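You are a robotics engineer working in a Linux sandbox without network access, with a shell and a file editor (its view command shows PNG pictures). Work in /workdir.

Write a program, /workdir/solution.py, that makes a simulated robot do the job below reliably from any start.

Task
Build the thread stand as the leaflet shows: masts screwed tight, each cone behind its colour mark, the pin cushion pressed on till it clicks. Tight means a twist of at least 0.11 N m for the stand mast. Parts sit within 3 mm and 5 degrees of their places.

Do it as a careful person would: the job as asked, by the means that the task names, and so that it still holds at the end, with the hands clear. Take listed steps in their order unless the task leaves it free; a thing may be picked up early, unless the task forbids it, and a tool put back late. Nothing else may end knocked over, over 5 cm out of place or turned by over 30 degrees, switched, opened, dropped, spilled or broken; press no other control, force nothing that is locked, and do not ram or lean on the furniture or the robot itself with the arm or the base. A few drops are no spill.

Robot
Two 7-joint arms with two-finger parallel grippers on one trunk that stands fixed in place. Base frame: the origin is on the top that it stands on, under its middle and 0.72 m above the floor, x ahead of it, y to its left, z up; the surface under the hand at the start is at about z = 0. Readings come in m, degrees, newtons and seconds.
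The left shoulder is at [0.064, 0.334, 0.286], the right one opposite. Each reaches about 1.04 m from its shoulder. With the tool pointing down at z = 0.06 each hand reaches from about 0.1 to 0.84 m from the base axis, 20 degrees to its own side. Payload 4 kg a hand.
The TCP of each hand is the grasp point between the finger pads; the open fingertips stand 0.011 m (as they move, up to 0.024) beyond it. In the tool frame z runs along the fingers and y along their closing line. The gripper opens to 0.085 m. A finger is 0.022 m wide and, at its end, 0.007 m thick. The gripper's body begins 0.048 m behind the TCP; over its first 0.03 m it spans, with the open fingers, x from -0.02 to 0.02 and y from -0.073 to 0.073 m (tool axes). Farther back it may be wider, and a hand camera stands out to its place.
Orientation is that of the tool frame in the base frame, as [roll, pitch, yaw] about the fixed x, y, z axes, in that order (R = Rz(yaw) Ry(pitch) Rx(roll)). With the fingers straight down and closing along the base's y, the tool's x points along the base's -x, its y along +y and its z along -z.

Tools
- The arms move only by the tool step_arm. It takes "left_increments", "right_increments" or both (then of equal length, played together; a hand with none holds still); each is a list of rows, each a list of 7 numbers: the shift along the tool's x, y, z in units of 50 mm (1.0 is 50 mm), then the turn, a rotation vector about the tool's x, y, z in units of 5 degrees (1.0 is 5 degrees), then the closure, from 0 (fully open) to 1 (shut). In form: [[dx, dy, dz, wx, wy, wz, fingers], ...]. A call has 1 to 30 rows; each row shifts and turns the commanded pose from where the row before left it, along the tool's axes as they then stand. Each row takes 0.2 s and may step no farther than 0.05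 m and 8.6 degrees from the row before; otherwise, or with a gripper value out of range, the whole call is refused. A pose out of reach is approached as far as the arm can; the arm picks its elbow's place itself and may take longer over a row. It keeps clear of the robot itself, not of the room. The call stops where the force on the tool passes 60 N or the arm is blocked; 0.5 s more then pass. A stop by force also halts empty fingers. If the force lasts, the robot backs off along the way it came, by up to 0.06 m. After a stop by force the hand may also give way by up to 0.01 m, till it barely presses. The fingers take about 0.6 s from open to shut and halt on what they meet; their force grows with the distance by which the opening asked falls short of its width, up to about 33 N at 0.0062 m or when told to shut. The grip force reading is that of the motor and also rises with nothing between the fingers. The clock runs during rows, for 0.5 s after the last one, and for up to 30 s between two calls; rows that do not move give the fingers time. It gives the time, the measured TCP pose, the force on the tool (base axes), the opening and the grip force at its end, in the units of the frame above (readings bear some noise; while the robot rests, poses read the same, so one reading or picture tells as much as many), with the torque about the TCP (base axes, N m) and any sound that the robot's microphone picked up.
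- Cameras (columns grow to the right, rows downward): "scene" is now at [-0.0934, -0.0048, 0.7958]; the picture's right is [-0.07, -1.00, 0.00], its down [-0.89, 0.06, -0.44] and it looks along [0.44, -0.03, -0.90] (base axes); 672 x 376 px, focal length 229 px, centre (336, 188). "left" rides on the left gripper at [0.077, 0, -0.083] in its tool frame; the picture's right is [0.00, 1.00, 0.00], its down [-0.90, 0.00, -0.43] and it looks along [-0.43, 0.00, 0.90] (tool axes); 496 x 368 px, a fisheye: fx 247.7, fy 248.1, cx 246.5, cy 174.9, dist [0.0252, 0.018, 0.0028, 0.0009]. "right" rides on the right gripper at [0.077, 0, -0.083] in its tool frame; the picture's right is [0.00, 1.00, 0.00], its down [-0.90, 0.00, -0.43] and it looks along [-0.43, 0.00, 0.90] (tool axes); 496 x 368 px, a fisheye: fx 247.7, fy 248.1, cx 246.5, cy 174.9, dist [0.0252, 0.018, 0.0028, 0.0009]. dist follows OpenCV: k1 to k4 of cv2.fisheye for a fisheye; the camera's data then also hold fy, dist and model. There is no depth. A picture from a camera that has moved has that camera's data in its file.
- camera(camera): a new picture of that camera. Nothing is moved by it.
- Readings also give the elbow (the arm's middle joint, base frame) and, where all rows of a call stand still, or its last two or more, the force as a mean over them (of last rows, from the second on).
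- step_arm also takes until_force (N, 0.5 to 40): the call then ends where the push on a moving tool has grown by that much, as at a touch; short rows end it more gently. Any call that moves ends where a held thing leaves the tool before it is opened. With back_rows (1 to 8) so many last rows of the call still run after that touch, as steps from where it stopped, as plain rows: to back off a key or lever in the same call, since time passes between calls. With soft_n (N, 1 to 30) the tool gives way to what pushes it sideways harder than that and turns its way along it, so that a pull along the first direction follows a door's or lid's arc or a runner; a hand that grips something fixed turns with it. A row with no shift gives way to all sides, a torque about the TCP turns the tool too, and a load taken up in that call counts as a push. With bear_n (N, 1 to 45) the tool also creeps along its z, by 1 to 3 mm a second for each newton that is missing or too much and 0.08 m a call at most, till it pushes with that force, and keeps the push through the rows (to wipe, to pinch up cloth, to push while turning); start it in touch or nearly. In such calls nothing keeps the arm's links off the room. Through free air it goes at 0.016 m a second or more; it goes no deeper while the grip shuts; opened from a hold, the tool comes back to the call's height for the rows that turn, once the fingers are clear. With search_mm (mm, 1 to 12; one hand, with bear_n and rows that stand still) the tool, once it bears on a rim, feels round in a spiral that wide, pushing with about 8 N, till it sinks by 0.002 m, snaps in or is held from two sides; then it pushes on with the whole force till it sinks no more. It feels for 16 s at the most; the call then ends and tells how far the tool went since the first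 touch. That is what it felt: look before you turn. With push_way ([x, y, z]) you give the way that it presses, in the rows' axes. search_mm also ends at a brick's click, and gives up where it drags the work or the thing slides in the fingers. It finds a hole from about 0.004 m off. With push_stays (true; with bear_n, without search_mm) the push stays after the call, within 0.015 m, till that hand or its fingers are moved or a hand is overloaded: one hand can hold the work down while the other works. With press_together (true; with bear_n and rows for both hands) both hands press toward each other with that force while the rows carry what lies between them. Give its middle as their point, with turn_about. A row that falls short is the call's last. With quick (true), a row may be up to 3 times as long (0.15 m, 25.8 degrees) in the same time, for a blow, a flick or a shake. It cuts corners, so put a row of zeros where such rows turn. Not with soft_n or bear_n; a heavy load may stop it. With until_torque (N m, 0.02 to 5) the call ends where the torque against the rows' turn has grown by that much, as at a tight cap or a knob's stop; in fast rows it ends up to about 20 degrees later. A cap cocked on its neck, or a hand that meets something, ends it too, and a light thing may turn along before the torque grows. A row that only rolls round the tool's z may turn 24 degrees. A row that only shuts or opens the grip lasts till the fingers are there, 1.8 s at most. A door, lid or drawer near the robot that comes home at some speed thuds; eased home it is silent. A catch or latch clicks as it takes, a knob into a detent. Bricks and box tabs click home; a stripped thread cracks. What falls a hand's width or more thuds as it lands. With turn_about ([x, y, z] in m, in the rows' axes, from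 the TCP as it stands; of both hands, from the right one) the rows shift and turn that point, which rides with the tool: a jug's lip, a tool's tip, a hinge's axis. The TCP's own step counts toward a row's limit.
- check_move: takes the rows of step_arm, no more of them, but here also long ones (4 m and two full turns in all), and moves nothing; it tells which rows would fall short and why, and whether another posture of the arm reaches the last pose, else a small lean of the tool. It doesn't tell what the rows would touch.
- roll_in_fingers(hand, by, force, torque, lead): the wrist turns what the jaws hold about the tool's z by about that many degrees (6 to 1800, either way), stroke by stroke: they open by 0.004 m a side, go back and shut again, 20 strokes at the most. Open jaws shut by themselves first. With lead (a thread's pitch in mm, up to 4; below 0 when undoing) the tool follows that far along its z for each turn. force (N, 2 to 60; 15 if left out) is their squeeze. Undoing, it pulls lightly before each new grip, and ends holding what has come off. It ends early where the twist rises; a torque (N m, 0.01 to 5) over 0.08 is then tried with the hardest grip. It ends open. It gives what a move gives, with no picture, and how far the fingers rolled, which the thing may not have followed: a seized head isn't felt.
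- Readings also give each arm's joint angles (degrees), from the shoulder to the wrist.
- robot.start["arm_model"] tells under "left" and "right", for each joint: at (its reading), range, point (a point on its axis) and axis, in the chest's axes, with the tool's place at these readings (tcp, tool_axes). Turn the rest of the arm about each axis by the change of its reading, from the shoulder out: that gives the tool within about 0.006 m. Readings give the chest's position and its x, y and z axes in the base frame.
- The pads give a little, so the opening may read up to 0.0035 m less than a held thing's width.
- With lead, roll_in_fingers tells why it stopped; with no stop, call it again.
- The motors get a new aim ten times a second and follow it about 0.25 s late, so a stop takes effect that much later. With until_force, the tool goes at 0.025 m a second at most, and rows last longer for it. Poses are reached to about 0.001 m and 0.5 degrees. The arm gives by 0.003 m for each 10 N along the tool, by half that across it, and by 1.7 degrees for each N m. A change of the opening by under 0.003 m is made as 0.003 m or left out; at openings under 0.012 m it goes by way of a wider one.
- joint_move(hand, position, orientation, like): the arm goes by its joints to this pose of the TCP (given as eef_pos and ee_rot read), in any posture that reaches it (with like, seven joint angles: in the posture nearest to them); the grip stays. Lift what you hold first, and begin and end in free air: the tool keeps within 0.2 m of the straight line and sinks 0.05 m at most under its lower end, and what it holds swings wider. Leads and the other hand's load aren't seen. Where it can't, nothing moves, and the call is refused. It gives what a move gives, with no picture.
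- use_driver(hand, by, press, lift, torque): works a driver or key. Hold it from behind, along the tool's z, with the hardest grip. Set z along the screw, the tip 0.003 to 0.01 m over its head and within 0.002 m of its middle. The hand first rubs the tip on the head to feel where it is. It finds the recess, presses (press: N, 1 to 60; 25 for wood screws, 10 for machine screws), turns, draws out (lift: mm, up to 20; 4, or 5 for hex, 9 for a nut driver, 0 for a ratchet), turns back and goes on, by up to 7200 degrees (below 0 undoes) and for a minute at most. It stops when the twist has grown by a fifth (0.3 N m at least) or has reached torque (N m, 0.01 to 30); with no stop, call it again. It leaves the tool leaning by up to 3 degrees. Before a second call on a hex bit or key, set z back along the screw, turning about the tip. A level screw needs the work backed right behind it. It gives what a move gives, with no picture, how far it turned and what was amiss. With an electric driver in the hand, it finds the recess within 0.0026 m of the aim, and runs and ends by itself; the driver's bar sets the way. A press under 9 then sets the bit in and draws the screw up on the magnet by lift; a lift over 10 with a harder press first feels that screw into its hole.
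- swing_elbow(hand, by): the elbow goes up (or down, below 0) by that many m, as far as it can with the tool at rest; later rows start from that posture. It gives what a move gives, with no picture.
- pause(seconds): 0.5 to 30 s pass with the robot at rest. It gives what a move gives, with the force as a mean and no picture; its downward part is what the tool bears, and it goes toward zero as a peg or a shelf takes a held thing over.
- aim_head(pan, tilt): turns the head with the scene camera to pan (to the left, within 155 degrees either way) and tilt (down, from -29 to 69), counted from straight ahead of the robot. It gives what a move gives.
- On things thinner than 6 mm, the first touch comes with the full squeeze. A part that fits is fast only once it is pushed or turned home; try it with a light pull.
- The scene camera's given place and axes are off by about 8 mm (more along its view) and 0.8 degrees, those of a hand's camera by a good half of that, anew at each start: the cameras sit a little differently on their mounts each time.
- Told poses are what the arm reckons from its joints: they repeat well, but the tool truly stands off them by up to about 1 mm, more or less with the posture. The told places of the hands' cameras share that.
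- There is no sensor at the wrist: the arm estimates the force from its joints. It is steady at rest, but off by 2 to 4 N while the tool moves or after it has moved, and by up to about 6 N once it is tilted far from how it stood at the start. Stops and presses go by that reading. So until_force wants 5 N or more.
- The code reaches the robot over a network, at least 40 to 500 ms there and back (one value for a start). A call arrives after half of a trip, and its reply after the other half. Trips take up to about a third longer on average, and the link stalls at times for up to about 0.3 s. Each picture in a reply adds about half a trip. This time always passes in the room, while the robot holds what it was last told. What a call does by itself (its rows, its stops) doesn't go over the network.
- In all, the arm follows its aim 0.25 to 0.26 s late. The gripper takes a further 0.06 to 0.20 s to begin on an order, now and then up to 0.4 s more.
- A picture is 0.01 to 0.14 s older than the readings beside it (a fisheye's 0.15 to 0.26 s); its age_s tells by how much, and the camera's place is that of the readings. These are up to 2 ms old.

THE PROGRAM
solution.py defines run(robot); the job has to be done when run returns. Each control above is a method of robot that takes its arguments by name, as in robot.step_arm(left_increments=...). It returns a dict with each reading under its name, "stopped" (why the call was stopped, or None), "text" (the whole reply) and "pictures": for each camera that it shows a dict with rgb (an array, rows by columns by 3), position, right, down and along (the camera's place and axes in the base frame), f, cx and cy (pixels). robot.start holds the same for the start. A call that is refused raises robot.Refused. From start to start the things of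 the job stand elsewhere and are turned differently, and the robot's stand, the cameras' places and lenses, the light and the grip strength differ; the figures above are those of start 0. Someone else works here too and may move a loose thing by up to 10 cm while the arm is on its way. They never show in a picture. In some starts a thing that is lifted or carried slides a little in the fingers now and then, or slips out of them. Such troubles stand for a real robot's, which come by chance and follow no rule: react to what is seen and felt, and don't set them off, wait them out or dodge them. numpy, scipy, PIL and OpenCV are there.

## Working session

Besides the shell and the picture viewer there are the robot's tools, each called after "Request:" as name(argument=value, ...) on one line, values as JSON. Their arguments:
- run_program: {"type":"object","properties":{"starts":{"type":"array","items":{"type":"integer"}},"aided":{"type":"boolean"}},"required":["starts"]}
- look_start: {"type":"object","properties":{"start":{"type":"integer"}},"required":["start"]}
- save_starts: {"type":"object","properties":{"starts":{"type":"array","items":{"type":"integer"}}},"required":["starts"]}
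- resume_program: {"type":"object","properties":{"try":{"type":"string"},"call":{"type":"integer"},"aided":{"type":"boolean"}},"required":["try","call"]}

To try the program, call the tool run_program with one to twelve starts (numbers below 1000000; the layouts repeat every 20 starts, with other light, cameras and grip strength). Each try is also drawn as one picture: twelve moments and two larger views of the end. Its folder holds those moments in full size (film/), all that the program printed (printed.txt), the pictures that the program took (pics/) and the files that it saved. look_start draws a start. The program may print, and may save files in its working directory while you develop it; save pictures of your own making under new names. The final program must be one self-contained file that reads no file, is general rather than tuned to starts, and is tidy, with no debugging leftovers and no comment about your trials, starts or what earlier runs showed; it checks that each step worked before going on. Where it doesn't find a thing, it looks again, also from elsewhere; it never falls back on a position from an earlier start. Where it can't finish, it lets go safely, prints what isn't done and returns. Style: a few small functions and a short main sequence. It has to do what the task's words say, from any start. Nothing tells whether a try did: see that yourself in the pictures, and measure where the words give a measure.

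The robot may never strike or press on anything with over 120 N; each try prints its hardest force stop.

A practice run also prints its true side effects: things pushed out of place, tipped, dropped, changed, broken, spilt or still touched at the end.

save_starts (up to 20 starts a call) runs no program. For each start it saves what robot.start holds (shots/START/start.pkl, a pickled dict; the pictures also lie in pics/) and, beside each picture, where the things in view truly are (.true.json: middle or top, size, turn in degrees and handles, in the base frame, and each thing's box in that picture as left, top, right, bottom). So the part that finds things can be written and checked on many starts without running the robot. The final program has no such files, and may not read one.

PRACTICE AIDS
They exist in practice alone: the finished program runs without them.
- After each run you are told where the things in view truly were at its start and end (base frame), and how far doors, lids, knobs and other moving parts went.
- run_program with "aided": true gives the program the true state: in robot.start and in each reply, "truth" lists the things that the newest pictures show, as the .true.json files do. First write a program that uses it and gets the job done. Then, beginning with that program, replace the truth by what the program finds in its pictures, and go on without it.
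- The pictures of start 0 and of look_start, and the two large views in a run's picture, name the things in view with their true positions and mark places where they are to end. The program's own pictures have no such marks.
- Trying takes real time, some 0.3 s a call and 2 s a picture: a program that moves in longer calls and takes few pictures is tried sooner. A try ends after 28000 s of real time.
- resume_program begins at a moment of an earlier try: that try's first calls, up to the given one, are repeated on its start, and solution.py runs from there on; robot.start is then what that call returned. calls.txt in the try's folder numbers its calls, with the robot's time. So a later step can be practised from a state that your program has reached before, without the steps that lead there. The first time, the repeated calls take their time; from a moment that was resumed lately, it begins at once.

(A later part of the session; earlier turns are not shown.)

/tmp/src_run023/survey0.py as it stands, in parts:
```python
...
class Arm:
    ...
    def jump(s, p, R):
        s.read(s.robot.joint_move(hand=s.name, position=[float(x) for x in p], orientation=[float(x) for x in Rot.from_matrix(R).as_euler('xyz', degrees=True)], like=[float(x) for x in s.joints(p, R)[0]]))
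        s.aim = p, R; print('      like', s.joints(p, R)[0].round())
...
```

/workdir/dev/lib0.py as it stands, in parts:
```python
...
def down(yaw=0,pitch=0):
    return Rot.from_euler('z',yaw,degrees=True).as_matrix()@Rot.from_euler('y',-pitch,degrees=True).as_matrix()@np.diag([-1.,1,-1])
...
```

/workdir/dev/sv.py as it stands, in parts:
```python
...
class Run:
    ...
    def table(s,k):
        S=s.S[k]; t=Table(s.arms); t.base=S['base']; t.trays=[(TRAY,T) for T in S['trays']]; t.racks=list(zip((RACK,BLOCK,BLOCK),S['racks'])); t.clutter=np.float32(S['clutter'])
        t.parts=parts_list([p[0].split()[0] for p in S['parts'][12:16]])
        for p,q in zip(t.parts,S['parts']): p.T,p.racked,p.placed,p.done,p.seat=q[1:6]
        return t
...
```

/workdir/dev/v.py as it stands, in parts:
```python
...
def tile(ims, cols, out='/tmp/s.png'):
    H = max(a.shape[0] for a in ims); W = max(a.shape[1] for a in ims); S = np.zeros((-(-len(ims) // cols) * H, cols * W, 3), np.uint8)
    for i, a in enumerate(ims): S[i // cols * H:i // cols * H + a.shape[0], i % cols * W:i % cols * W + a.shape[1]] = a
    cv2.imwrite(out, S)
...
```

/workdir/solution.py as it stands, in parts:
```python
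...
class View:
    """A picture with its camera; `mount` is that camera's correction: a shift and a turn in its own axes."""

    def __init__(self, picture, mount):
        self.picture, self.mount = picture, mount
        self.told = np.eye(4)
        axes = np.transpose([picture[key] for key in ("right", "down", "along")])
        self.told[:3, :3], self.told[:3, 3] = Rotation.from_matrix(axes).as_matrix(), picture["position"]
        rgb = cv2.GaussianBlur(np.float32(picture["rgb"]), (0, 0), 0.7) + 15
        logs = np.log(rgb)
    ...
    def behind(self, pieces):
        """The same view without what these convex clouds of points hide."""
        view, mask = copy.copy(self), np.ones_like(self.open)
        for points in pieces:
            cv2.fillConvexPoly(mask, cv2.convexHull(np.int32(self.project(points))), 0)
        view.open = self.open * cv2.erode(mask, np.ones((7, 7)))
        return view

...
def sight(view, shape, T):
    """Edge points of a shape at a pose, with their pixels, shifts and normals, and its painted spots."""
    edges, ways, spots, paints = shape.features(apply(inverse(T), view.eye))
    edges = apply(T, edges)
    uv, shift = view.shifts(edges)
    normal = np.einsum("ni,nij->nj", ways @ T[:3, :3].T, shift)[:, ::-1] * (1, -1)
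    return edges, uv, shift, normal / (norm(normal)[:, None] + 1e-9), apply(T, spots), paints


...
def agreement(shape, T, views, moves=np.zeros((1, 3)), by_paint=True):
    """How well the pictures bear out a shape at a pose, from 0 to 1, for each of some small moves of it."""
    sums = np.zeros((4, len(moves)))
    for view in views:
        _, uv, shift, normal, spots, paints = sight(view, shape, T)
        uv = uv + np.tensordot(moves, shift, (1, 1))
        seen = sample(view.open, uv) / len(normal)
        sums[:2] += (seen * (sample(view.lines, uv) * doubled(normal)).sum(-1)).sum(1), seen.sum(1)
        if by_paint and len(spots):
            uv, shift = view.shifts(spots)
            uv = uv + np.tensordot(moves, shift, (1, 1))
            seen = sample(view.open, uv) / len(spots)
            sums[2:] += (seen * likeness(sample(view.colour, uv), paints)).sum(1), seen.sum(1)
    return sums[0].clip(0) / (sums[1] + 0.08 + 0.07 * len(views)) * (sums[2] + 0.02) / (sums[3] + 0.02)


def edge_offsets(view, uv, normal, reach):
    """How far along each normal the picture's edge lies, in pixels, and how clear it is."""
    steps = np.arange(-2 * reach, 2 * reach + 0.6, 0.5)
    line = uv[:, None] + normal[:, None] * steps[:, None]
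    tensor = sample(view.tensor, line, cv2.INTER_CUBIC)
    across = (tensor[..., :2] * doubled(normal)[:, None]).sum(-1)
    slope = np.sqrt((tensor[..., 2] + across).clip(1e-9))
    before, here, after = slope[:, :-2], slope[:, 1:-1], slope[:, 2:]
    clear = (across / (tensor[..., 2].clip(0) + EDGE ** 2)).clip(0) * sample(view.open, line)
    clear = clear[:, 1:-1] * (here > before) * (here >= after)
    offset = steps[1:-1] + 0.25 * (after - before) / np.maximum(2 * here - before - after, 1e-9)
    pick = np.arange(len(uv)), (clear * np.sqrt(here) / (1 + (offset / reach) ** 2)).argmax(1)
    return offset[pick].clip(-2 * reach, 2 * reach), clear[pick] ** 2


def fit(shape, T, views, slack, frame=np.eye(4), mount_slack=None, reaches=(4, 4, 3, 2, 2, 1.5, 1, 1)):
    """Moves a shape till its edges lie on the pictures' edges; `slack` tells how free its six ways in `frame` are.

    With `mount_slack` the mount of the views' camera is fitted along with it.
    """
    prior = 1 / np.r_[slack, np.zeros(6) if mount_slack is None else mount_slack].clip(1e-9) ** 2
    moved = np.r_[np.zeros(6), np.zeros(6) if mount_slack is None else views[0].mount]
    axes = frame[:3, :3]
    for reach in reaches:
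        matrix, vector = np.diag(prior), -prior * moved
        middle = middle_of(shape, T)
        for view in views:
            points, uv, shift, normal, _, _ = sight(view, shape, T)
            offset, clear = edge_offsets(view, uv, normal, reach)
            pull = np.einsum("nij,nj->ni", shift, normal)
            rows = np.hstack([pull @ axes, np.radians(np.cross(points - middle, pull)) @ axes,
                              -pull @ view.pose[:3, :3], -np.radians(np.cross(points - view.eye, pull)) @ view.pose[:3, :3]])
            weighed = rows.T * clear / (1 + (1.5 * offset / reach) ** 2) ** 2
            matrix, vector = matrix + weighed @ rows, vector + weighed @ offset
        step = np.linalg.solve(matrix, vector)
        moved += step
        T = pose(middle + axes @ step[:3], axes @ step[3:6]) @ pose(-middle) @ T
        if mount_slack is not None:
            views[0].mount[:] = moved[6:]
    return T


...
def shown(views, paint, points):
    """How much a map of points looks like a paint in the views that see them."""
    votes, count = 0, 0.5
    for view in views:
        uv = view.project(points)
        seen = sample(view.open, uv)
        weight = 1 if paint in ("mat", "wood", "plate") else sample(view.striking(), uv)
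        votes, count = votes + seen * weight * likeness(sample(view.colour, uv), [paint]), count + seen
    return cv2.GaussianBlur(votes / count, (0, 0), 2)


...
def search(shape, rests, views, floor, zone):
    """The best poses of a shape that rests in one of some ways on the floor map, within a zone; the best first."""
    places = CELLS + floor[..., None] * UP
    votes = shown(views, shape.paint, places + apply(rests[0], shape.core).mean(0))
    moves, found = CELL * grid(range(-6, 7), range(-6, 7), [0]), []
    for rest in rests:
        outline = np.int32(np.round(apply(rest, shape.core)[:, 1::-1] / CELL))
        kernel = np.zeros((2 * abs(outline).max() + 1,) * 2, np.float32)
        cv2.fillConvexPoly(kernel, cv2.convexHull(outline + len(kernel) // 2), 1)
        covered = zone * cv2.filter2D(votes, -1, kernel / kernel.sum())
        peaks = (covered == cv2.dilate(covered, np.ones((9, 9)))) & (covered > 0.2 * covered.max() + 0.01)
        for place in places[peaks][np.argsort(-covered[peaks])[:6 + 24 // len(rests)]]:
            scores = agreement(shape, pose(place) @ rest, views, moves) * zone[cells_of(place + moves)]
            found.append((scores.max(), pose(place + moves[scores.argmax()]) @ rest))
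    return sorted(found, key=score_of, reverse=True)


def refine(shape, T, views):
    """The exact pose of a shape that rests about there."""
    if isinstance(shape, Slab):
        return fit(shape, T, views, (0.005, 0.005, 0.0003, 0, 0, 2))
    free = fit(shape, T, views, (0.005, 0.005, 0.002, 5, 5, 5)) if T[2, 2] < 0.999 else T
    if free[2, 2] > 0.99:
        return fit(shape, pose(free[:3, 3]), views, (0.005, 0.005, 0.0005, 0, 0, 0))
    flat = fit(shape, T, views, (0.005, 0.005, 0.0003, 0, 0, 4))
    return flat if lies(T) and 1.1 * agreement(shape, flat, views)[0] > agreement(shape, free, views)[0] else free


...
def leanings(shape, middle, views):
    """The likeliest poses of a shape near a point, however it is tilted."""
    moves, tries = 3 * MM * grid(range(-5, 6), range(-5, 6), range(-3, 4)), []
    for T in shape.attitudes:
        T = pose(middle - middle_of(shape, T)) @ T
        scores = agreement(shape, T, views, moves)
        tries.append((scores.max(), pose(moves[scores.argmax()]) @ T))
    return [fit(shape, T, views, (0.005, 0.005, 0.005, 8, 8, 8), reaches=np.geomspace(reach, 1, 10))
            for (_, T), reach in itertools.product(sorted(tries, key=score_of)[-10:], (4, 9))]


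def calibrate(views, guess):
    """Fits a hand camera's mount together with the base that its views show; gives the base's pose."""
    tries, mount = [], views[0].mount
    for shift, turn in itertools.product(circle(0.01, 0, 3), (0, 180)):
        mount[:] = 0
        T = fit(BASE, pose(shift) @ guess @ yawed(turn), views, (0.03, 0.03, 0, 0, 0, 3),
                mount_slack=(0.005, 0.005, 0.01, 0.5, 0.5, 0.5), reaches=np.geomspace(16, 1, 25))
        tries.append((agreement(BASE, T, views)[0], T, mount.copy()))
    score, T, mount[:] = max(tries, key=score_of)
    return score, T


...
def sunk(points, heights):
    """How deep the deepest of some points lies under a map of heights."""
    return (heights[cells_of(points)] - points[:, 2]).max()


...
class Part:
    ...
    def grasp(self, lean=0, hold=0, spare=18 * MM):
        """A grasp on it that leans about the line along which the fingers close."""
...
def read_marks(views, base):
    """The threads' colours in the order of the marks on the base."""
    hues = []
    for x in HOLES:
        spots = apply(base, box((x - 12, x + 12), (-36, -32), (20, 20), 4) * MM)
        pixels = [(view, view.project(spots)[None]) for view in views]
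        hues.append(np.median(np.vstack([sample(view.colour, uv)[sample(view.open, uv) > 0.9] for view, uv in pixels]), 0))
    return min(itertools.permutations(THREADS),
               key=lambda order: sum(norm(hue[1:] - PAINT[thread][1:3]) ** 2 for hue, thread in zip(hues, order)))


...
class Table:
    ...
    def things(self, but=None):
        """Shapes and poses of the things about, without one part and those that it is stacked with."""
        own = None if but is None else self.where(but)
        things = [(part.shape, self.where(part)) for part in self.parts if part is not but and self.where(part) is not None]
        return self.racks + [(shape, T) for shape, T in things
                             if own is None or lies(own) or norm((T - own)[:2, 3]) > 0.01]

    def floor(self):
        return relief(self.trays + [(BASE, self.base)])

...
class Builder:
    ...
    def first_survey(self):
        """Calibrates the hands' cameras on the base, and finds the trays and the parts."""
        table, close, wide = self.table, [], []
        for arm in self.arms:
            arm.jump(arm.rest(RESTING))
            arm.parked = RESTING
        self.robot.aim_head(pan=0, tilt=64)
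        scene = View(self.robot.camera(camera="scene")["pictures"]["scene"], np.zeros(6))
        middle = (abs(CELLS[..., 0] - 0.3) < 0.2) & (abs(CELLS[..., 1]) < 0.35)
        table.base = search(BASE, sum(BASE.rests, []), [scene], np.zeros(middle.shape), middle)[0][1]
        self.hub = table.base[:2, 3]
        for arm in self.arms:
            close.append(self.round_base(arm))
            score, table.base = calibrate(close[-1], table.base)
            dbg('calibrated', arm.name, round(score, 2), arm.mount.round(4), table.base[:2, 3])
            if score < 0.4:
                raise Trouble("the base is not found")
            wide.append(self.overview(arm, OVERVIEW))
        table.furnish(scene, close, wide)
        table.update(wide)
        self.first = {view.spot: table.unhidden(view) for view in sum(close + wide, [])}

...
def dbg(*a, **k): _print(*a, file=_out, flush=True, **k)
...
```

```bash
cd /workdir; cp -r src /tmp/src_ctx8; cp solution.py /tmp/solution_ctx8.py; mv src/survey0.py dev/survey0_old.py
cat > src/a_geometry.py <<'E'
"""Builds the thread stand in the leaflet's order: masts, spindles, holders, thimble, pin cushion, cones, guide bar.

Things are found by fitting their outlines to the pictures of the hands' cameras. Each part is looked at before it is
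taken, while it is held over its seat, and once it sits. After any trouble the table is looked over anew.

Lengths are in metres, angles in degrees, and poses are 4 x 4 matrices in the robot's base frame.
"""
import copy
import itertools

import cv2
import numpy as np
from scipy import ndimage
from scipy.spatial.transform import Rotation

MM = 0.001
UP = np.array([0.0, 0.0, 1.0])


class Trouble(Exception):
    """A step did not work out."""


class Gone(Trouble):
    """A part has been moved, or has slipped away."""


class OutOfReach(Trouble):
    """An arm fell short of a pose."""


# ---------------------------------------------------------------- poses

def pose(at=(0, 0, 0), turn=(0, 0, 0)):
    """The pose at a point, turned by a rotation vector."""
    T = np.eye(4)
    T[:3, :3], T[:3, 3] = Rotation.from_rotvec(turn, degrees=True).as_matrix(), at
    return T


def yawed(angle):
    return pose(turn=angle * UP)


def lifted(T, height):
    return pose(height * UP) @ T


def level(T):
    """The nearest pose that stands flat on the table."""
    return pose((*T[:2, 3], 0), np.degrees(np.arctan2(T[1, 0], T[0, 0])) * UP)


def apply(T, points):
    return np.asarray(points) @ T[:3, :3].T + T[:3, 3]


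def inverse(T):
    return np.linalg.inv(T)


def turn_of(T):
    return Rotation.from_matrix(T[:3, :3]).as_rotvec(degrees=True)


def tilt_of(axis):
    """The rotation vector that takes the vertical to this axis."""
    hinge = np.cross(UP, axis) + (1e-9, 0, 0)
    return hinge / norm(hinge) * np.degrees(np.arctan2(norm(hinge), axis[2]))


def lies(T):
    return abs(T[2, 2]) < 0.9


def between(a, b, share):
    """The pose that lies a share of the way from one to another."""
    return pose(a[:3, 3] + share * (b - a)[:3, 3], share * turn_of(b @ inverse(a))) @ pose(-a[:3, 3]) @ a


def line(start, goal, step):
    """Poses on the straight way to a goal, in even steps."""
    count = int(max(norm((goal - start)[:3, 3]) / step, norm(turn_of(goal @ inverse(start))) / 8)) + 1
    return [between(start, goal, (k + 1) / count) for k in range(count)]


def norm(v):
    return np.sqrt(np.einsum("...i,...i", v, v))


def grid(*ranges):
    return np.stack(np.meshgrid(*ranges, indexing="ij"), -1).reshape(-1, len(ranges))


def box(x, y, z, step=8 * MM):
    """Points that fill a box."""
    return grid(*[np.linspace(a, b, int(np.ceil(abs(b - a) / step)) + 1) for a, b in (x, y, z)])


def circle(radius, z, count):
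    a = np.linspace(0, 2 * np.pi, count, endpoint=False)
    return np.c_[radius * np.cos(a), radius * np.sin(a), np.full(count, z)]


def rating(entry):
    """The score or the cost that an entry begins with."""
    return entry[0]
E
cat > src/b_shapes.py <<'E'


# ---------------------------------------------------------------- shapes of the parts

# Each material's look under even light: mean and spread of log brightness, log red/green, log blue/green.
PAINT = {
    "mat": (0, -0.22, -0.2, 0.5, 0.08, 0.06),
    "wood": (0.4, 0.1, -0.27, 0.25, 0.06, 0.1),
    "plate": (0.25, -0.06, 0, 0.4, 0.05, 0.05),
    "steel": (0.1, 0.02, -0.08, 0.6, 0.07, 0.08),
    "white": (0.58, 0, -0.05, 0.25, 0.04, 0.05),
    "black": (-0.6, 0.02, -0.12, 0.35, 0.08, 0.08),
    "teak": (0.15, 0.24, -0.26, 0.3, 0.08, 0.13),
    "gold": (-0.15, 0.19, -0.63, 0.35, 0.11, 0.25),
    "orange": (0.02, 0.37, -0.66, 0.36, 0.12, 0.17),
    "walnut": (-0.45, 0.27, -0.42, 0.45, 0.09, 0.15),
    "card": (0.24, 0.04, -0.19, 0.25, 0.06, 0.08),
    "blue": (-0.3, -0.02, 0.2, 0.45, 0.08, 0.14),
    "red": (-0.35, 0.57, -0.15, 0.45, 0.2, 0.09),
    "cream": (0.38, 0.03, -0.17, 0.28, 0.05, 0.07),
    "green": (-0.35, -0.14, -0.34, 0.45, 0.11, 0.08),
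}
THREADS = ("blue", "red", "cream", "green")


class Turned:
    """A solid of revolution, from its section: rows of radius and height in mm, and the paint up to the next row.

    `paint` is what it is known by from afar. `tilts` are the ways in which it may rest besides upright; the last lies.
    """

    def __init__(self, section, paint, tilts):
        corners, paints = np.array([row[:2] for row in section]) * MM, [row[2] for row in section]
        self.paint, (self.radius, self.height) = paint, corners.max(0)
        self.pieces = [np.vstack([circle(*a, 24), circle(*b, 24)]) for a, b in zip(corners, corners[1:])]
        self.core = np.vstack([piece for piece, own in zip(self.pieces, paints) if own == paint] or self.pieces)
        self.solid = cv2.fillPoly(np.zeros((800, 200), np.uint8), [np.int32(corners * 4000 + 0.5)], 1)
        self.solid = cv2.erode(self.solid, np.ones((5, 5)))
        self.lay_skin(corners, paints)
        self.lay_rims(corners)
        self.list_poses(tilts)

    def lay_skin(self, corners, paints):
        """Spreads points over its surface: on the walls that make its outline, and on what is painted."""
        skin = [(*point, *(b - a) / norm(b - a), own) for a, b, own in zip(corners, corners[1:], paints)
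                for point in np.linspace(a, b, 2 * int(norm(b - a) / (4 * MM)) + 3)[1::2]]
        self.walls = np.array([row[:4] for row in skin if row[3] > 0.1])
        self.points = np.vstack(self.pieces + [circle(r, z, 12) for r, z, *_ in self.walls])
        painted = [row for row in skin if row[4]][::2]
        self.spots = np.reshape([circle(r, z, 12) for r, z, *_ in painted], (-1, 3))
        self.normals = np.reshape([circle(dz, -dr, 12) for _, _, dr, dz, _ in painted], (-1, 3))
        self.paints = np.repeat([row[4] for row in painted], 12)

    def lay_rims(self, corners):
        """Spreads points round the section's corners, each with the normals of the two faces that meet there."""
        slopes = np.diff(corners, axis=0)
        slopes = np.vstack([slopes[-1], slopes, slopes[0]])
        slopes = slopes[:, ::-1] * (1, -1) / norm(slopes)[:, None]
        self.rims, *self.flanks = (
            np.vstack([circle(*row, int(6 + 1500 * r)) for row, (r, _) in zip(rows, corners) if r > 0])
            for rows in (corners, slopes, slopes[1:]))

    def list_poses(self, tilts):
        """Lists how it may rest by itself, how it may be put down, and how it may lean on other things."""
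        self.rests = [self.resting(tilt) for tilt in (0, *tilts)]
        tipped = self.resting(0.67 * np.degrees(np.arctan2(self.radius, 0.4 * self.height)))
        self.stances = self.rests[0] + [T for ring in (tipped, self.rests[-1])
                                        for T in ring[::len(ring) // 9 + 1] if lies(T)]
        self.attitudes = [T for tilt in range(0, 181, 10) for T in self.resting(tilt)]

    def resting(self, tilt):
        """Its poses all round when it rests on the origin at some tilt."""
        rest, count = pose(turn=(0, tilt, 0)), 1 + int(np.sin(np.radians(tilt)) * (20 + 500 * self.height))
        foot = (apply(rest, self.core)[:, 0].mean(), 0, apply(rest, self.points)[:, 2].min())
        return [yawed(360 * k / count) @ pose(np.negative(foot)) @ rest for k in range(count)]

    def seen(self, points, eye):
        """Which of its points it does not hide from an eye."""
        way = (eye - points) / norm(eye - points)[:, None]
        rays = points[:, None] + way[:, None] * np.linspace(1.5 * MM, 1.1 * self.height + self.radius, 40)[:, None]
        r, z = np.int32(np.hypot(rays[..., 0], rays[..., 1]) * 4000), np.int32(rays[..., 2] * 4000)
        return ~(self.solid[z.clip(0, 799), r.clip(0, 199)] * (z > 0)).any(1)

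    def features(self, eye):
        """What an eye sees of it: edge points with their directions, and surface points with their paints."""
        r, z, dr, dz = self.walls.T
        reach = (r + dr / dz * (eye[2] - z)) / (norm(eye[:2]) + 1e-9)
        r, z, dr, dz, reach = np.tile(np.c_[self.walls, reach][abs(reach) < 0.97], (2, 1)).T
        angle = np.arctan2(eye[1], eye[0]) + np.arccos(reach) * np.repeat([1, -1], len(reach) // 2)
        (below, above), way = self.flanks, eye - self.rims
        rims = self.rims[((below * above).sum(1) < 0.9) | ((below * way).sum(1) * (above * way).sum(1) < 0)]
        edges = np.vstack([rims, np.c_[r * np.cos(angle), r * np.sin(angle), z]])
        ways = np.vstack([np.cross(UP, rims), np.c_[dr * np.cos(angle), dr * np.sin(angle), dz]])
        keep = self.seen(edges, eye)
        facing = (self.normals * (eye - self.spots)).sum(1) > 0.3 * norm(eye - self.spots)
        facing[facing] = self.seen(self.spots[facing], eye)
        return edges[keep], ways[keep], self.spots[facing], self.paints[facing]


def rectangle(x, y, step):
    """Points round a rectangle of these half sizes, and the directions of its sides there."""
    corners = np.array([(-x, -y, 0), (x, -y, 0), (x, y, 0), (-x, y, 0), (-x, -y, 0)])
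    sides = [np.linspace(a, b, int(norm(b - a) / step) + 2)[1:-1] for a, b in zip(corners, corners[1:])]
    return np.vstack(sides), np.repeat(np.diff(corners, axis=0), [len(side) for side in sides], axis=0)


class Slab:
    """A box with its origin under its middle, and with patches on its top: x, y, half sizes or radius, paint."""

    def __init__(self, size, paint, patches=()):
        x, y, self.height = np.array(size) * (MM / 2, MM / 2, MM)
        self.paint, self.radius = paint, np.hypot(x, y)
        self.points = box((-x, x), (-y, y), (0, self.height), 0.03)
        self.pieces, self.core = [self.points], self.points[self.points[:, 2] == self.height]
        yaws = sorted(np.arange(-90, 90, 2), key=abs)
        self.rests = [[yawed(yaw) for yaw in some] for some in (yaws[:7], yaws[7:])]
        self.stances = [yawed(yaw) for yaw in range(0, 180, 15)]
        self.attitudes = [yawed(yaw) @ pose(turn=(0, tilt, 0)) for yaw in range(0, 180, 3) for tilt in range(-36, 37, 4)]
        self.rim, self.rim_ways = rectangle(x, y, 8 * MM)
        self.edges, self.ways = self.rim + self.height * UP, self.rim_ways
        self.spots = box((-0.9 * x, 0.9 * x), (-0.7 * y, 0.7 * y), (self.height, self.height), 0.04)
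        self.paints = [paint] * len(self.spots)
        for patch in patches:
            self.add_patch(*patch)

    def add_patch(self, x, y, half, paint):
        middle = (x * MM, y * MM, self.height)
        if np.ndim(half):
            edge, ways = rectangle(half[0] * MM, half[1] * MM, 3 * MM)
        else:
            edge = circle(half * MM, 0, 12)
            ways = np.cross(UP, edge)
        self.edges, self.ways = np.vstack([self.edges, middle + edge]), np.vstack([self.ways, ways])
        if paint:
            self.spots = np.vstack([self.spots, middle + 0.7 * edge[::3]])
            self.paints += [paint] * len(edge[::3])

    def features(self, eye):
        """What an eye sees of it: edge points with their directions, and surface points with their paints."""
        outward = np.cross(self.rim_ways, UP) / norm(self.rim_ways)[:, None]
        keep = (outward * (eye - self.rim)).sum(1) > 0.1 * norm(eye - self.rim)
        return (np.vstack([self.edges, self.rim[keep]]), np.vstack([self.ways, self.rim_ways[keep]]),
                self.spots, np.array(self.paints))


def middle_of(shape, T):
    return apply(T, shape.height / 2 * UP)


def core_of(shape, T):
    """The middle of that part of a shape by which it is known from afar."""
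    return apply(T, shape.core.mean(0))


HOLES = (-108, -36, 36, 108)
SLOTS = (-105, -35, 35, 105)
DOWELS = ((30, 74, 8), (110, 74, 8))
BASE = Slab((290, 160, 20), "plate", [(x, 0, 4.4, None) for x in HOLES] + [(x, -34, (17, 5), None) for x in HOLES])
BAR = Slab((270, 22, 6), "teak",
           [(x, 0, 5.5, "white") for x in (-90, -30, 30, 90)] + [(x, 0, 3.7, None) for x in (-120, 120)])
RACK = Slab((234, 24, 14), "teak")
BLOCK = Slab((8, 54, 8), "teak")
TRAY = Slab((300, 220, 8), "wood")
PEG = Turned([(0, 0, None), (5, 0, None), (5, 14, None), (0, 14, None)], "steel", ())
MAST = Turned([(0, 0, None), (12.5, 0, None), (12.5, 18, None), (5.6, 23.5, None), (5.6, 100, None),
               (10.8, 100, "black"), (10.8, 125.5, "black"), (3, 125.5, None), (3, 138, None), (0, 138, None)],
              "black", (91,))
SPINDLE = Turned([(0, 0, None), (3.1, 0, None), (4, 1.5, None), (4, 58.5, None), (3.1, 60, None), (0, 60, None)],
                 "steel", (90,))
SUNK_SPINDLE = Turned([(0, 13.9, None), (4.6, 14, None), (4, 14, None), (4, 58.5, None), (3.1, 60, None),
                       (0, 60, None)], "steel", ())
HOLDER = Turned([(4.4, 0, "white"), (23, 0, "white"), (23, 5.3, "white"), (10.4, 5.3, "white"), (10.4, 30, "white"),
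                 (8, 32, "white"), (4.4, 32, None), (4.4, 0, None)], "white", (17, 180, 115))
THIMBLE = Turned([(0, 0, None), (9, 0, "gold"), (8.2, 19.3, None), (7.8, 20.2, None), (6.8, 21.3, "gold"),
                  (5.2, 22.2, None), (2.8, 22.9, None), (0, 23, None)], "gold", (92,))
CUSHION = Turned([(4.3, 0, "walnut"), (16.5, 0, "walnut"), (16.5, 12, "orange"), (19, 16.5, "orange"),
                  (15.5, 24.5, "orange"), (8, 28.5, "orange"), (0, 30, None)], "orange", (17, 180, 160, 81))
CONES = {thread: Turned([(11.2, 0, "card"), (13, 0, None), (22, 4, thread), (17.6, 56.5, thread), (13, 60.4, "card"),
                         (13, 66, "card"), (11.2, 66, None), (11.2, 0, None)], thread, (17, 94))
         for thread in THREADS}
E
cat > src/c_vision.py <<'E'


# ---------------------------------------------------------------- seeing

EDGE = 0.04  # change of brightness per pixel, as a share of it, that counts as half an edge


def sample(image, uv, how=cv2.INTER_LINEAR):
    return cv2.remap(image, np.float32(uv), None, how)


def likeness(colours, paints):
    look = np.float32([PAINT[paint] for paint in paints])
    return np.exp(-0.125 * (((colours - look[:, :3]) / look[:, 3:]) ** 2).sum(-1))


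def colours_of(rgb):
    """A picture in the terms of PAINT, with the light's cast taken out by the look of the mat."""
    logs = np.log(rgb)
    red, green, blue = cv2.split(logs)
    colour = np.dstack([logs.mean(2), red - green, blue - green])
    mat = (green > red + 0.1) & (green > blue + 0.03)
    return colour - np.float32(np.median(colour[mat], 0) - PAINT["mat"][:3] if mat.mean() > 0.02 else (4.8, 0, 0))


def edges_of(rgb):
    """A picture's edges: their direction as a vector at twice its angle, and their strength."""
    light = 32 * cv2.GaussianBlur(rgb.mean(2), (0, 0), 8)[..., None]
    dx, dy = cv2.Scharr(rgb, -1, 1, 0) / light, cv2.Scharr(rgb, -1, 0, 1) / light
    return np.dstack([(dx * dx - dy * dy).sum(2), 2 * (dx * dy).sum(2), (dx * dx + dy * dy).sum(2)])


class View:
    """A picture with its camera; `mount` is that camera's correction: a shift and a turn in its own axes."""

    def __init__(self, picture, mount):
        self.picture, self.mount, self.told = picture, mount, pose(picture["position"])
        axes = np.transpose([picture[key] for key in ("right", "down", "along")])
        self.told[:3, :3] = Rotation.from_matrix(axes).as_matrix()
        rgb = cv2.GaussianBlur(np.float32(picture["rgb"]), (0, 0), 0.7) + 15
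        self.colour, self.tensor = colours_of(rgb), edges_of(rgb)
        self.lines = self.tensor[..., :2] / (self.tensor[..., 2:] + np.float32(EDGE ** 2))
        self.odd = 1 - np.maximum(likeness(self.colour, ["mat"]), likeness(self.colour, ["wood"]))
        self.open = np.pad(np.ones_like(rgb[3:-3, 3:-3, 0]), 3)

    @property
    def pose(self):
        return self.told @ pose(self.mount[:3], self.mount[3:])

    @property
    def eye(self):
        return self.pose[:3, 3]

    def project(self, points):
        """The pixels of points."""
        lens, camera = self.picture, self.pose
        v = (points - camera[:3, 3]) @ camera[:3, :3]
        if "dist" in lens:
            r = norm(v[..., :2]) + 1e-9
            angle = np.arctan2(r, v[..., 2])
            scale = angle * np.polyval([*lens["dist"][::-1], 1], angle ** 2) / r
        else:
            scale = 1 / np.maximum(v[..., 2], 1e-3)
        return v[..., :2] * scale[..., None] * (lens["f"], lens.get("fy", lens["f"])) + (lens["cx"], lens["cy"])

    def shifts(self, points):
        """The pixels of points, and how they shift with each metre along x, y and z."""
        uv = self.project(points)
        return uv, (self.project(points[:, None] + 1e-4 * np.eye(3)) - uv[:, None]) / 1e-4

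    def striking(self):
        """How much each pixel stands out from the mat and the trays."""
        return self.odd * (2 * cv2.GaussianBlur(norm(self.lines), (0, 0), 4)).clip(0, 1)

    def behind(self, pieces):
        """The same view without what these convex clouds of points hide."""
        view, mask = copy.copy(self), np.ones_like(self.open)
        for points in pieces:
            cv2.fillConvexPoly(mask, cv2.convexHull(np.int32(self.project(points))), 0)
        view.open = self.open * cv2.erode(mask, np.ones((7, 7)))
        return view

    def since(self, backdrops):
        """The same view with those edges dimmed that a backdrop, a view from the same place, showed as well."""
        earlier = next((view for view in backdrops if np.allclose(view.told, self.told, atol=0.035)), None)
        if earlier is None:
            return self
        view, ground = copy.copy(self), self.eye * (1, 1, 0) + box((-0.15, 0.15), (-0.15, 0.15), (0.01, 0.01), 0.1)
        warp = cv2.findHomography(earlier.project(ground), self.project(ground))[0]
        old = cv2.warpPerspective(earlier.lines * earlier.open[..., None], warp, self.open.shape[::-1])
        same = np.max([(np.roll(old, shift, (0, 1)) * self.lines).sum(-1) for shift in grid(*[(-1, 0, 1)] * 2)], 0)
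        view.lines = self.lines * (1 - same / (norm(self.lines) ** 2 + 1e-9)).clip(0.25, 1)[..., None]
        return view


def sight(view, shape, T):
    """Edge points of a shape at a pose, with their pixels, shifts and normals, and its painted spots."""
    edges, ways, spots, paints = shape.features(apply(inverse(T), view.eye))
    edges = apply(T, edges)
    uv, shift = view.shifts(edges)
    normal = np.einsum("ni,nij->nj", ways @ T[:3, :3].T, shift)[:, ::-1] * (1, -1)
    return edges, uv, shift, normal / (norm(normal)[:, None] + 1e-9), apply(T, spots), paints


def doubled(normal):
    return np.float32(np.c_[normal[:, 0] ** 2 - normal[:, 1] ** 2, 2 * normal.prod(1)])


def agreement(shape, T, views, moves=np.zeros((1, 3)), by_paint=True):
    """How well the pictures bear out a shape at a pose, from 0 to 1, for each of some small moves of it."""
    sums = np.zeros((4, len(moves)))
    for view in views:
        _, uv, shift, normal, spots, paints = sight(view, shape, T)
        uv = uv + np.tensordot(moves, shift, (1, 1))
        seen = sample(view.open, uv) / len(normal)
        sums[:2] += (seen * (sample(view.lines, uv) * doubled(normal)).sum(-1)).sum(1), seen.sum(1)
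        if by_paint and len(spots):
            uv, shift = view.shifts(spots)
            uv = uv + np.tensordot(moves, shift, (1, 1))
            seen = sample(view.open, uv) / len(spots)
            sums[2:] += (seen * likeness(sample(view.colour, uv), paints)).sum(1), seen.sum(1)
    return sums[0].clip(0) / (sums[1] + 0.08 + 0.07 * len(views)) * (sums[2] + 0.02) / (sums[3] + 0.02)


def outlined(shape, T, views):
    """How well the pictures' edges alone bear out a shape at a pose."""
    return agreement(shape, T, views, by_paint=False)[0]


def edge_offsets(view, uv, normal, reach):
    """How far along each normal the picture's edge lies, in pixels, and how clear it is."""
    steps = np.arange(-2 * reach, 2 * reach + 0.6, 0.5)
    path = uv[:, None] + normal[:, None] * steps[:, None]
    tensor = sample(view.tensor, path, cv2.INTER_CUBIC)
    across = (tensor[..., :2] * doubled(normal)[:, None]).sum(-1)
    slope = np.sqrt((tensor[..., 2] + across).clip(1e-9))
    before, here, after = slope[:, :-2], slope[:, 1:-1], slope[:, 2:]
    clear = (across / (tensor[..., 2].clip(0) + EDGE ** 2)).clip(0) * sample(view.open, path)
    clear = clear[:, 1:-1] * (here > before) * (here >= after)
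    offset = steps[1:-1] + 0.25 * (after - before) / np.maximum(2 * here - before - after, 1e-9)
    pick = np.arange(len(uv)), (clear * np.sqrt(here) / (1 + (offset / reach) ** 2)).argmax(1)
    return offset[pick].clip(-2 * reach, 2 * reach), clear[pick] ** 2


def fit(shape, T, views, slack, frame=np.eye(4), mount_slack=None, reaches=(4, 4, 3, 2, 2, 1.5, 1, 1)):
    """Moves a shape till its edges lie on the pictures' edges; `slack` tells how free its six ways in `frame` are.

    With `mount_slack` the mount of the views' camera is fitted along with it.
    """
    prior = 1 / np.r_[slack, np.zeros(6) if mount_slack is None else mount_slack].clip(1e-9) ** 2
    moved = np.r_[np.zeros(6), np.zeros(6) if mount_slack is None else views[0].mount]
    axes = frame[:3, :3]
    for reach in reaches:
        matrix, vector, middle = np.diag(prior), -prior * moved, middle_of(shape, T)
        for view in views:
            points, uv, shift, normal, _, _ = sight(view, shape, T)
            offset, clear = edge_offsets(view, uv, normal, reach)
            pull, camera = np.einsum("nij,nj->ni", shift, normal), view.pose[:3, :3]
            rows = np.hstack([pull @ axes, np.radians(np.cross(points - middle, pull)) @ axes,
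                              -pull @ camera, -np.radians(np.cross(points - view.eye, pull)) @ camera])
            weighed = rows.T * clear / (1 + (1.5 * offset / reach) ** 2) ** 2
            matrix, vector = matrix + weighed @ rows, vector + weighed @ offset
        step = np.linalg.solve(matrix, vector)
        moved += step
        T = pose(middle + axes @ step[:3], axes @ step[3:6]) @ pose(-middle) @ T
        if mount_slack is not None:
            views[0].mount[:] = moved[6:]
    return T


# ---------------------------------------------------------------- finding things on a map of the table

CELL = 2.5 * MM
CELLS = np.dstack(np.meshgrid(np.arange(-0.05, 0.75, CELL), np.arange(-0.8, 0.8, CELL), 0, indexing="ij"))
FLAT = np.zeros(CELLS.shape[:2], np.float32)


def cells_of(points):
    index = np.int32((points[..., :2] - CELLS[0, 0, :2]) / CELL + 0.5).clip(0, np.subtract(FLAT.shape, 1))
    return index[..., 0], index[..., 1]


def distance_from(point):
    """How far each cell is from a point, seen from above."""
    return norm(CELLS[..., :2] - point[:2])


def disc(radius):
    return cv2.getStructuringElement(cv2.MORPH_ELLIPSE, (2 * round(radius / CELL) + 1,) * 2)


def relief(things):
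    """The height of some shapes at their poses over each cell."""
    heights, pieces = FLAT.copy(), [apply(T, piece) for shape, T in things for piece in shape.pieces]
    for piece in sorted(pieces, key=lambda piece: piece[:, 2].max()):
        cv2.fillConvexPoly(heights, cv2.convexHull(np.column_stack(cells_of(piece)[::-1])), piece[:, 2].max())
    return heights


def sunk(points, heights):
    """How deep the deepest of some points lies under a map of heights."""
    return (heights[cells_of(points)] - points[:, 2]).max()


def shown(views, paint, points):
    """How much a map of points looks like a paint in the views that see them."""
    votes, count = 0, 0.5
    for view in views:
        uv = view.project(points)
        seen = sample(view.open, uv)
        weight = 1 if paint in ("mat", "wood", "plate") else sample(view.striking(), uv)
        votes, count = votes + seen * weight * likeness(sample(view.colour, uv), [paint]), count + seen
    return cv2.GaussianBlur(votes / count, (0, 0), 2)


def search(shape, rests, views, floor, zone):
    """The best poses of a shape that rests in one of some ways on the floor map, within a zone; the best first."""
    places = CELLS + floor[..., None] * UP
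    votes = shown(views, shape.paint, places + core_of(shape, rests[0]))
    moves, found = CELL * grid(range(-6, 7), range(-6, 7), [0]), []
    for rest in rests:
        outline = np.int32(np.round(apply(rest, shape.core)[:, 1::-1] / CELL))
        kernel = np.zeros((2 * abs(outline).max() + 1,) * 2, np.float32)
        cv2.fillConvexPoly(kernel, cv2.convexHull(outline + len(kernel) // 2), 1)
        covered = zone * cv2.filter2D(votes, -1, kernel / kernel.sum())
        peaks = (covered == cv2.dilate(covered, np.ones((9, 9)))) & (covered > 0.2 * covered.max() + 0.01)
        for place in places[peaks][np.argsort(-covered[peaks])[:6 + 24 // len(rests)]]:
            scores = agreement(shape, pose(place) @ rest, views, moves) * zone[cells_of(place + moves)]
            found.append((scores.max(), pose(place + moves[scores.argmax()]) @ rest))
    return sorted(found, key=rating, reverse=True)


def refine(shape, T, views):
    """The exact pose of a shape that rests about there."""
    if isinstance(shape, Slab):
        return fit(shape, T, views, (0.005, 0.005, 0.0003, 0, 0, 2))
    free = fit(shape, T, views, (0.005, 0.005, 0.002, 5, 5, 5)) if T[2, 2] < 0.999 else T
    if free[2, 2] > 0.99:
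        return fit(shape, pose(free[:3, 3]), views, (0.005, 0.005, 0.0005, 0, 0, 0))
    flat = fit(shape, T, views, (0.005, 0.005, 0.0003, 0, 0, 4))
    return flat if lies(T) and 1.1 * agreement(shape, flat, views)[0] > agreement(shape, free, views)[0] else free


def find(shape, views, floor, zone, enough=0.4):
    """The score and the pose of a shape in a zone; long lists of ways to rest are tried only if others fit badly."""
    best = 0, None
    for rests in shape.rests:
        if best[0] < enough or len(rests) < 20:
            for _, T in search(shape, rests, views, floor, zone)[:5]:
                T = refine(shape, T, views)
                odds = zone[cells_of(core_of(shape, T))] * (1 if T[2, 2] > 0.999 else 0.93)
                best = max(best, (odds * agreement(shape, T, views)[0], T), key=rating)
    return best


def needed(name, found):
    """The pose of something that has to be found."""
    if found[1] is None:
        raise Trouble(f"the {name} is not found")
    return found[1]


def leanings(shape, middle, views):
    """The likeliest poses of a shape near a point, however it is tilted."""
    moves, tries = 3 * MM * grid(range(-5, 6), range(-5, 6), range(-3, 4)), []
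    for T in shape.attitudes:
        T = pose(middle - middle_of(shape, T)) @ T
        scores = agreement(shape, T, views, moves)
        tries.append((scores.max(), pose(moves[scores.argmax()]) @ T))
    return [fit(shape, T, views, (0.005, 0.005, 0.005, 8, 8, 8), reaches=np.geomspace(reach, 1, 10))
            for (_, T), reach in itertools.product(sorted(tries, key=rating)[-10:], (4, 9))]


def calibrate(views, guess):
    """Fits a hand camera's mount together with the base that its views show; gives the base's pose."""
    tries, mount = [], views[0].mount
    for shift, turn in itertools.product(circle(0.01, 0, 3), (0, 180)):
        mount[:] = 0
        T = fit(BASE, pose(shift) @ guess @ yawed(turn), views, (0.03, 0.03, 0, 0, 0, 3),
                mount_slack=(0.005, 0.005, 0.01, 0.5, 0.5, 0.5), reaches=np.geomspace(16, 1, 25))
        tries.append((agreement(BASE, T, views)[0], T, mount.copy()))
    score, T, mount[:] = max(tries, key=rating)
    dbg('calibrated', 'arm', round(score, 2), mount.round(4), T[:2, 3])
    if score < 0.4:
        raise Trouble("the base is not found")
    return T


def read_marks(views, base):
    """The threads' colours in the order of the marks on the base."""
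    hues = []
    for x in HOLES:
        spots = apply(base, box((x - 12, x + 12), (-36, -32), (20, 20), 4) * MM)
        pixels = [(view, view.project(spots)[None]) for view in views]
        colours = np.vstack([sample(view.colour, uv)[sample(view.open, uv) > 0.9] for view, uv in pixels])
        hues.append(np.median(colours, 0)[1:])
    return min(itertools.permutations(THREADS),
               key=lambda order: sum(norm(hue - PAINT[thread][1:3]) ** 2 for hue, thread in zip(hues, order)))


def clutter(views, floor):
    """Heights to allow for wherever the pictures show neither the bare mat nor what makes up the floor map."""
    bare = (shown(views, "mat", CELLS) > 0.45) | (floor > 0)
    taken = cv2.morphologyEx(np.uint8(~bare), cv2.MORPH_OPEN, disc(0.04))
    return np.float32(taken * (2.3 * CELL * ndimage.distance_transform_edt(taken)).clip(0.11, 0.29))
E
cat > src/d_hand.py <<'E'


# ---------------------------------------------------------------- the arms

STROKE = 0.085
EYE = (0.077, 0, -0.083)
UPPER_ARM, FOREARM, WRIST = 0.4208, 0.3143, 0.3095
DOWN = np.diag([-1.0, 1, -1, 1])
HAND_BODY = np.vstack([box((-0.055, -0.03), (-0.02, 0.02), (-0.125, -0.085)),
                       box((0.03, 0.102), (-0.022, 0.022), (-0.117, -0.072)),
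                       box((0.04, 0.085), (-0.045, 0.045), (-0.175, -0.135))]
                      + [circle(0.04 if z > -0.13 else 0.046, z, 32) for z in np.arange(-0.36, -0.09, 0.013)])


def fingertip(opening):
    """How far the fingertips stand beyond the TCP."""
    return np.sqrt(0.0571 ** 2 - (opening / 2 - 0.005) ** 2) - 0.0321


def fingers(opening):
    """The fingers and the palm as convex clouds of points in the tool's frame."""
    y, z = opening / 2, fingertip(opening)
    pad = np.vstack([box((-0.011, 0.011), (y, y + 0.008), (z - 0.0375, z), 4 * MM),
                     box((-0.011, 0.011), (y + 0.015,) * 2, (z - 0.0375, z - 0.02))])
    knuckle = box((-0.018, 0.018), (y + 0.003, y + 0.032), (z - 0.06, z - 0.041))
    link = box((-0.018, 0.018), (0.012, 0.066 + 0.25 * y), (-0.095, -0.05))
    palm = box((-0.02, 0.03), (-0.03, 0.03), (-0.1, -0.06))
    return [piece * (1, side, 1) for piece in (pad, knuckle, link) for side in (1, -1)] + [palm]


def hand(opening):
    return np.vstack(fingers(opening) + [HAND_BODY])


class Grasp:
    """The tool's pose on a part, the width that it grips and how wide it opens.

    `effort` is what it costs to use it at all, and `seating` what it costs besides to seat the part with it.
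    """

    def __init__(self, tool, width, gape, effort=0, seating=np.inf):
        self.tool, self.width, self.gape, self.effort, self.seating = tool, width, gape, effort, seating
        self.cloud, self.tips = hand(gape), np.vstack(fingers(width)[:2])

    def moved(self, tool):
        return Grasp(tool, self.width, self.gape)


def fist(height, lean=0):
    """The shut fingers with their tips at a height."""
    return Grasp(pose(height * UP, (0, lean, 0)) @ pose(fingertip(0) * UP) @ DOWN, 0, 0, abs(lean) / 10)


class Arm:
    """One arm with its gripper, its camera and its last readings.

    `aim` is the tool's commanded pose, `goal` where it last travelled to, and `shunned` are goals that gave trouble.
    """

    def __init__(self, robot, name):
        self.robot, self.name, self.side = robot, name, 1 if name == "left" else -1
        self.shoulder = np.add(robot.start["chest position"], (0.064, 0.334 * self.side, 0))
        self.mount, self.closure, self.heard = np.zeros(6), 0.0, ""
        self.held, self.grasp, self.parked = None, None, 0
        self.read(robot.start)
        self.aim, self.goal, self.shunned = self.tool, self.tool, []

    def read(self, reply):
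        self.reply, self.tool = reply, pose(reply[f"{self.name}_eef_pos"])
        self.tool[:3, :3] = Rotation.from_euler("xyz", reply[f"{self.name}_ee_rot"], degrees=True).as_matrix()
        self.opening, self.twist = reply[f"{self.name}_opening"], reply[f"{self.name}_ft_torque"][2]
        self.force, self.wound = np.array(reply[f"{self.name}_ft_force"]), abs(reply[f"{self.name}_joint angles"][2])
        self.heard += str(reply.get("heard", ""))

    @property
    def hold(self):
        """The held part's pose in the tool's frame."""
        return inverse(self.grasp.tool)

    def loaded(self):
        """Whether the fingers are still on the part that they took."""
        return self.held is not None and self.opening > self.grasp.width - 5 * MM

    def short_of(self, goal):
        """How far the tool stands above a pose."""
        return (self.tool - goal)[2, 3]

    def view(self):
        picture = self.robot.camera(camera=self.name)["pictures"][self.name]
        return View(picture, self.mount).behind([apply(self.tool, piece) for piece in fingers(self.opening)])

    # -------- reach

    def rest(self, bearing):
        """A pose out of the way, at a bearing outward from the shoulder."""
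        outward = self.side * UP
        return pose((*self.shoulder[:2], 0.33), bearing * outward) @ pose((0.39, 0, 0), 110 * outward) @ DOWN

    def split(self, T):
        """A tool pose as the wrist's place from the shoulder, the tool's tilt, and its yaw within the wrist's range."""
        wrist, tilt = T[:3, 3] - WRIST * T[:3, 2] - self.shoulder, tilt_of(-T[:3, 2])
        bearing = np.degrees(np.arctan2(wrist[1], wrist[0]))
        return np.r_[wrist, tilt, (turn_of(pose(turn=-tilt) @ T @ DOWN)[2] - bearing) % 360 + bearing]

    def join(self, state):
        """The tool pose for a state as `split` gives it."""
        return pose(self.shoulder + state[:3], state[3:6]) @ yawed(state[6]) @ DOWN @ pose(WRIST * UP)

    def posture(self, T):
        """The joint angles for a tool pose with the elbow up, and the span from shoulder to wrist."""
        wrist = T[:3, 3] - WRIST * T[:3, 2] - self.shoulder
        span, bearing = norm(wrist), np.arctan2(wrist[1], wrist[0])
        rise = np.arccos(np.clip((UPPER_ARM ** 2 + span ** 2 - FOREARM ** 2) / (2 * UPPER_ARM * span), -1, 1))
        bend = np.arccos(np.clip((span ** 2 - UPPER_ARM ** 2 - FOREARM ** 2) / (2 * UPPER_ARM * FOREARM), -1, 1))
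        dip = np.arccos(wrist[2] / span) - rise
        M = Rotation.from_euler("ZY", (bearing, dip + bend)).as_matrix().T @ T[:3, :3]
        angles = [-self.side * bearing, dip, 0, bend, self.side * np.arctan2(M[1, 2], M[0, 2]),
                  np.arccos(M[2, 2].clip(-1, 1)), self.side * np.arctan2(-M[2, 1], M[2, 0])]
        return np.degrees(angles), span

    def strain(self, T):
        """How near a tool pose takes the arm to its limits: little at ease, infinite beyond them."""
        angles, span = self.posture(T)
        winding = self.split(T)[6] + self.side * angles[0]
        room = np.array([(span - 0.255) / 0.02, (0.72 - span) / 0.03, (100 - abs(angles[0])) / 15,
                         (90 - abs(angles[4])) / 20, (48 - abs(angles[5] - 64)) / 8,
                         (150 - abs(angles[6])) / 20, (150 - abs(winding - 180)) / 10])
        return 1.5 * np.exp(-room).sum() if room.min() > 0 else np.inf

    # -------- moves

    def follow(self, poses, **limits):
        """Takes the tool through these poses; tells whether it was stopped on the way."""
        steps = [inverse(a) @ b for a, b in zip([self.aim] + poses, poses)]
        rows = [np.r_[step[:3, 3] / 0.05, turn_of(step) / 5, self.closure].tolist() for step in steps]
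        for first in range(0, len(rows), 30):
            self.read(self.robot.step_arm(**{f"{self.name}_increments": rows[first:first + 30]}, **limits))
            self.aim = self.tool
            if "out of reach" in self.reply["text"]:
                raise OutOfReach(f"the {self.name} arm cannot reach where it should go")
            if self.held and "left the tool" in self.reply["text"]:
                raise Gone(f"the {self.held.name} has slipped out of the fingers")
            if self.reply["stopped"]:
                return True
        if norm((self.tool - poses[-1])[:3, 3]) < 3 * MM:
            self.aim = between(poses[-1], self.tool, 0.3)
        return False

    def glide(self, poses):
        """Goes through these poses, where nothing should stop it."""
        if self.follow(poses + poses[-1:] * 2):
            raise Trouble(f"the {self.name} arm was stopped: {self.reply['stopped']}")

    def move(self, goal, step=0.012):
        """A straight move through free air."""
        self.glide(line(self.aim, goal, step))

    def feel(self, goal, step, force):
        """A straight move that ends at a touch; tells whether there was one."""
        return self.follow(line(self.aim, goal, step), until_force=force)

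    def grope(self, width):
        """Feels round for a hole under what the hand presses down."""
        self.follow([self.aim] * 2, bear_n=8, search_mm=width / MM, push_way=(-self.aim[2, :3]).tolist())
        self.aim = self.tool

    def grip(self, opening):
        self.closure = float(np.clip(1 - opening / STROKE, 0, 1))
        self.follow([self.aim])

    def jump(self, T):
        """Goes by the joints to a pose in free air, and ends with the elbow up."""
        angles = Rotation.from_matrix(T[:3, :3]).as_euler("xyz", degrees=True)
        self.read(self.robot.joint_move(hand=self.name, position=T[:3, 3].tolist(), orientation=angles.tolist(),
                                        like=self.posture(T)[0].tolist()))
        self.aim = self.tool

    def route(self, stops):
        """Poses through these states of `split`; the wrist swings round the shoulder where it would cut too near."""
        poses = [self.join(stops[0])]
        for a, b in zip(stops, stops[1:]):
            for state in np.linspace(a, b, int(max(norm((b - a)[:3]) / 0.035, norm((b - a)[3:]) / 7)) + 2)[1:]:
                state[:2] *= max(1, min(norm(a[:2]), norm(b[:2]), 0.3) / norm(state[:2]))
                poses.append(self.join(state))
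        return poses

    def arch(self, goal, heights):
        """Poses that lead over a goal, high enough for the hand and what it holds to pass over a map of heights."""
        cloud = np.vstack([hand(self.opening)] + ([apply(self.hold, self.held.shape.points)] if self.held else []))
        start, end = self.split(self.aim), self.split(goal)
        hub = np.r_[0.3, -0.2 * self.side, start[2], 0, 0, 0]
        for stops in ([start, end], [start, np.r_[hub, start[6]], np.r_[hub, end[6]], end]):
            poses = self.route(stops)
            levels = [T[2, 3] + max(0, sunk(apply(T, cloud), heights) + 0.015) for T in poses]
            if max(levels) < 0.5:
                levels = ndimage.maximum_filter1d(levels, 5)
                levels = np.minimum(np.maximum.accumulate(levels), np.maximum.accumulate(levels[::-1])[::-1])
                return [lifted(T, height - T[2, 3]) for T, height in zip(poses, levels)]
        raise Trouble(f"the {self.name} hand has no free way")

    def travel(self, goal, heights):
        """Goes up, across and down to a goal; more slowly with a load or near the table."""
        self.goal = goal
        corners = self.arch(goal, heights)
        across = [T for a, b in zip([self.aim] + corners, corners)
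                  for T in line(a, b, 0.02 if self.held or b[2, 3] < 0.2 else 0.04)]
        self.parked = 0
        self.glide(across + line(corners[-1], goal, 0.012))
E
```

```text
(no output)
```

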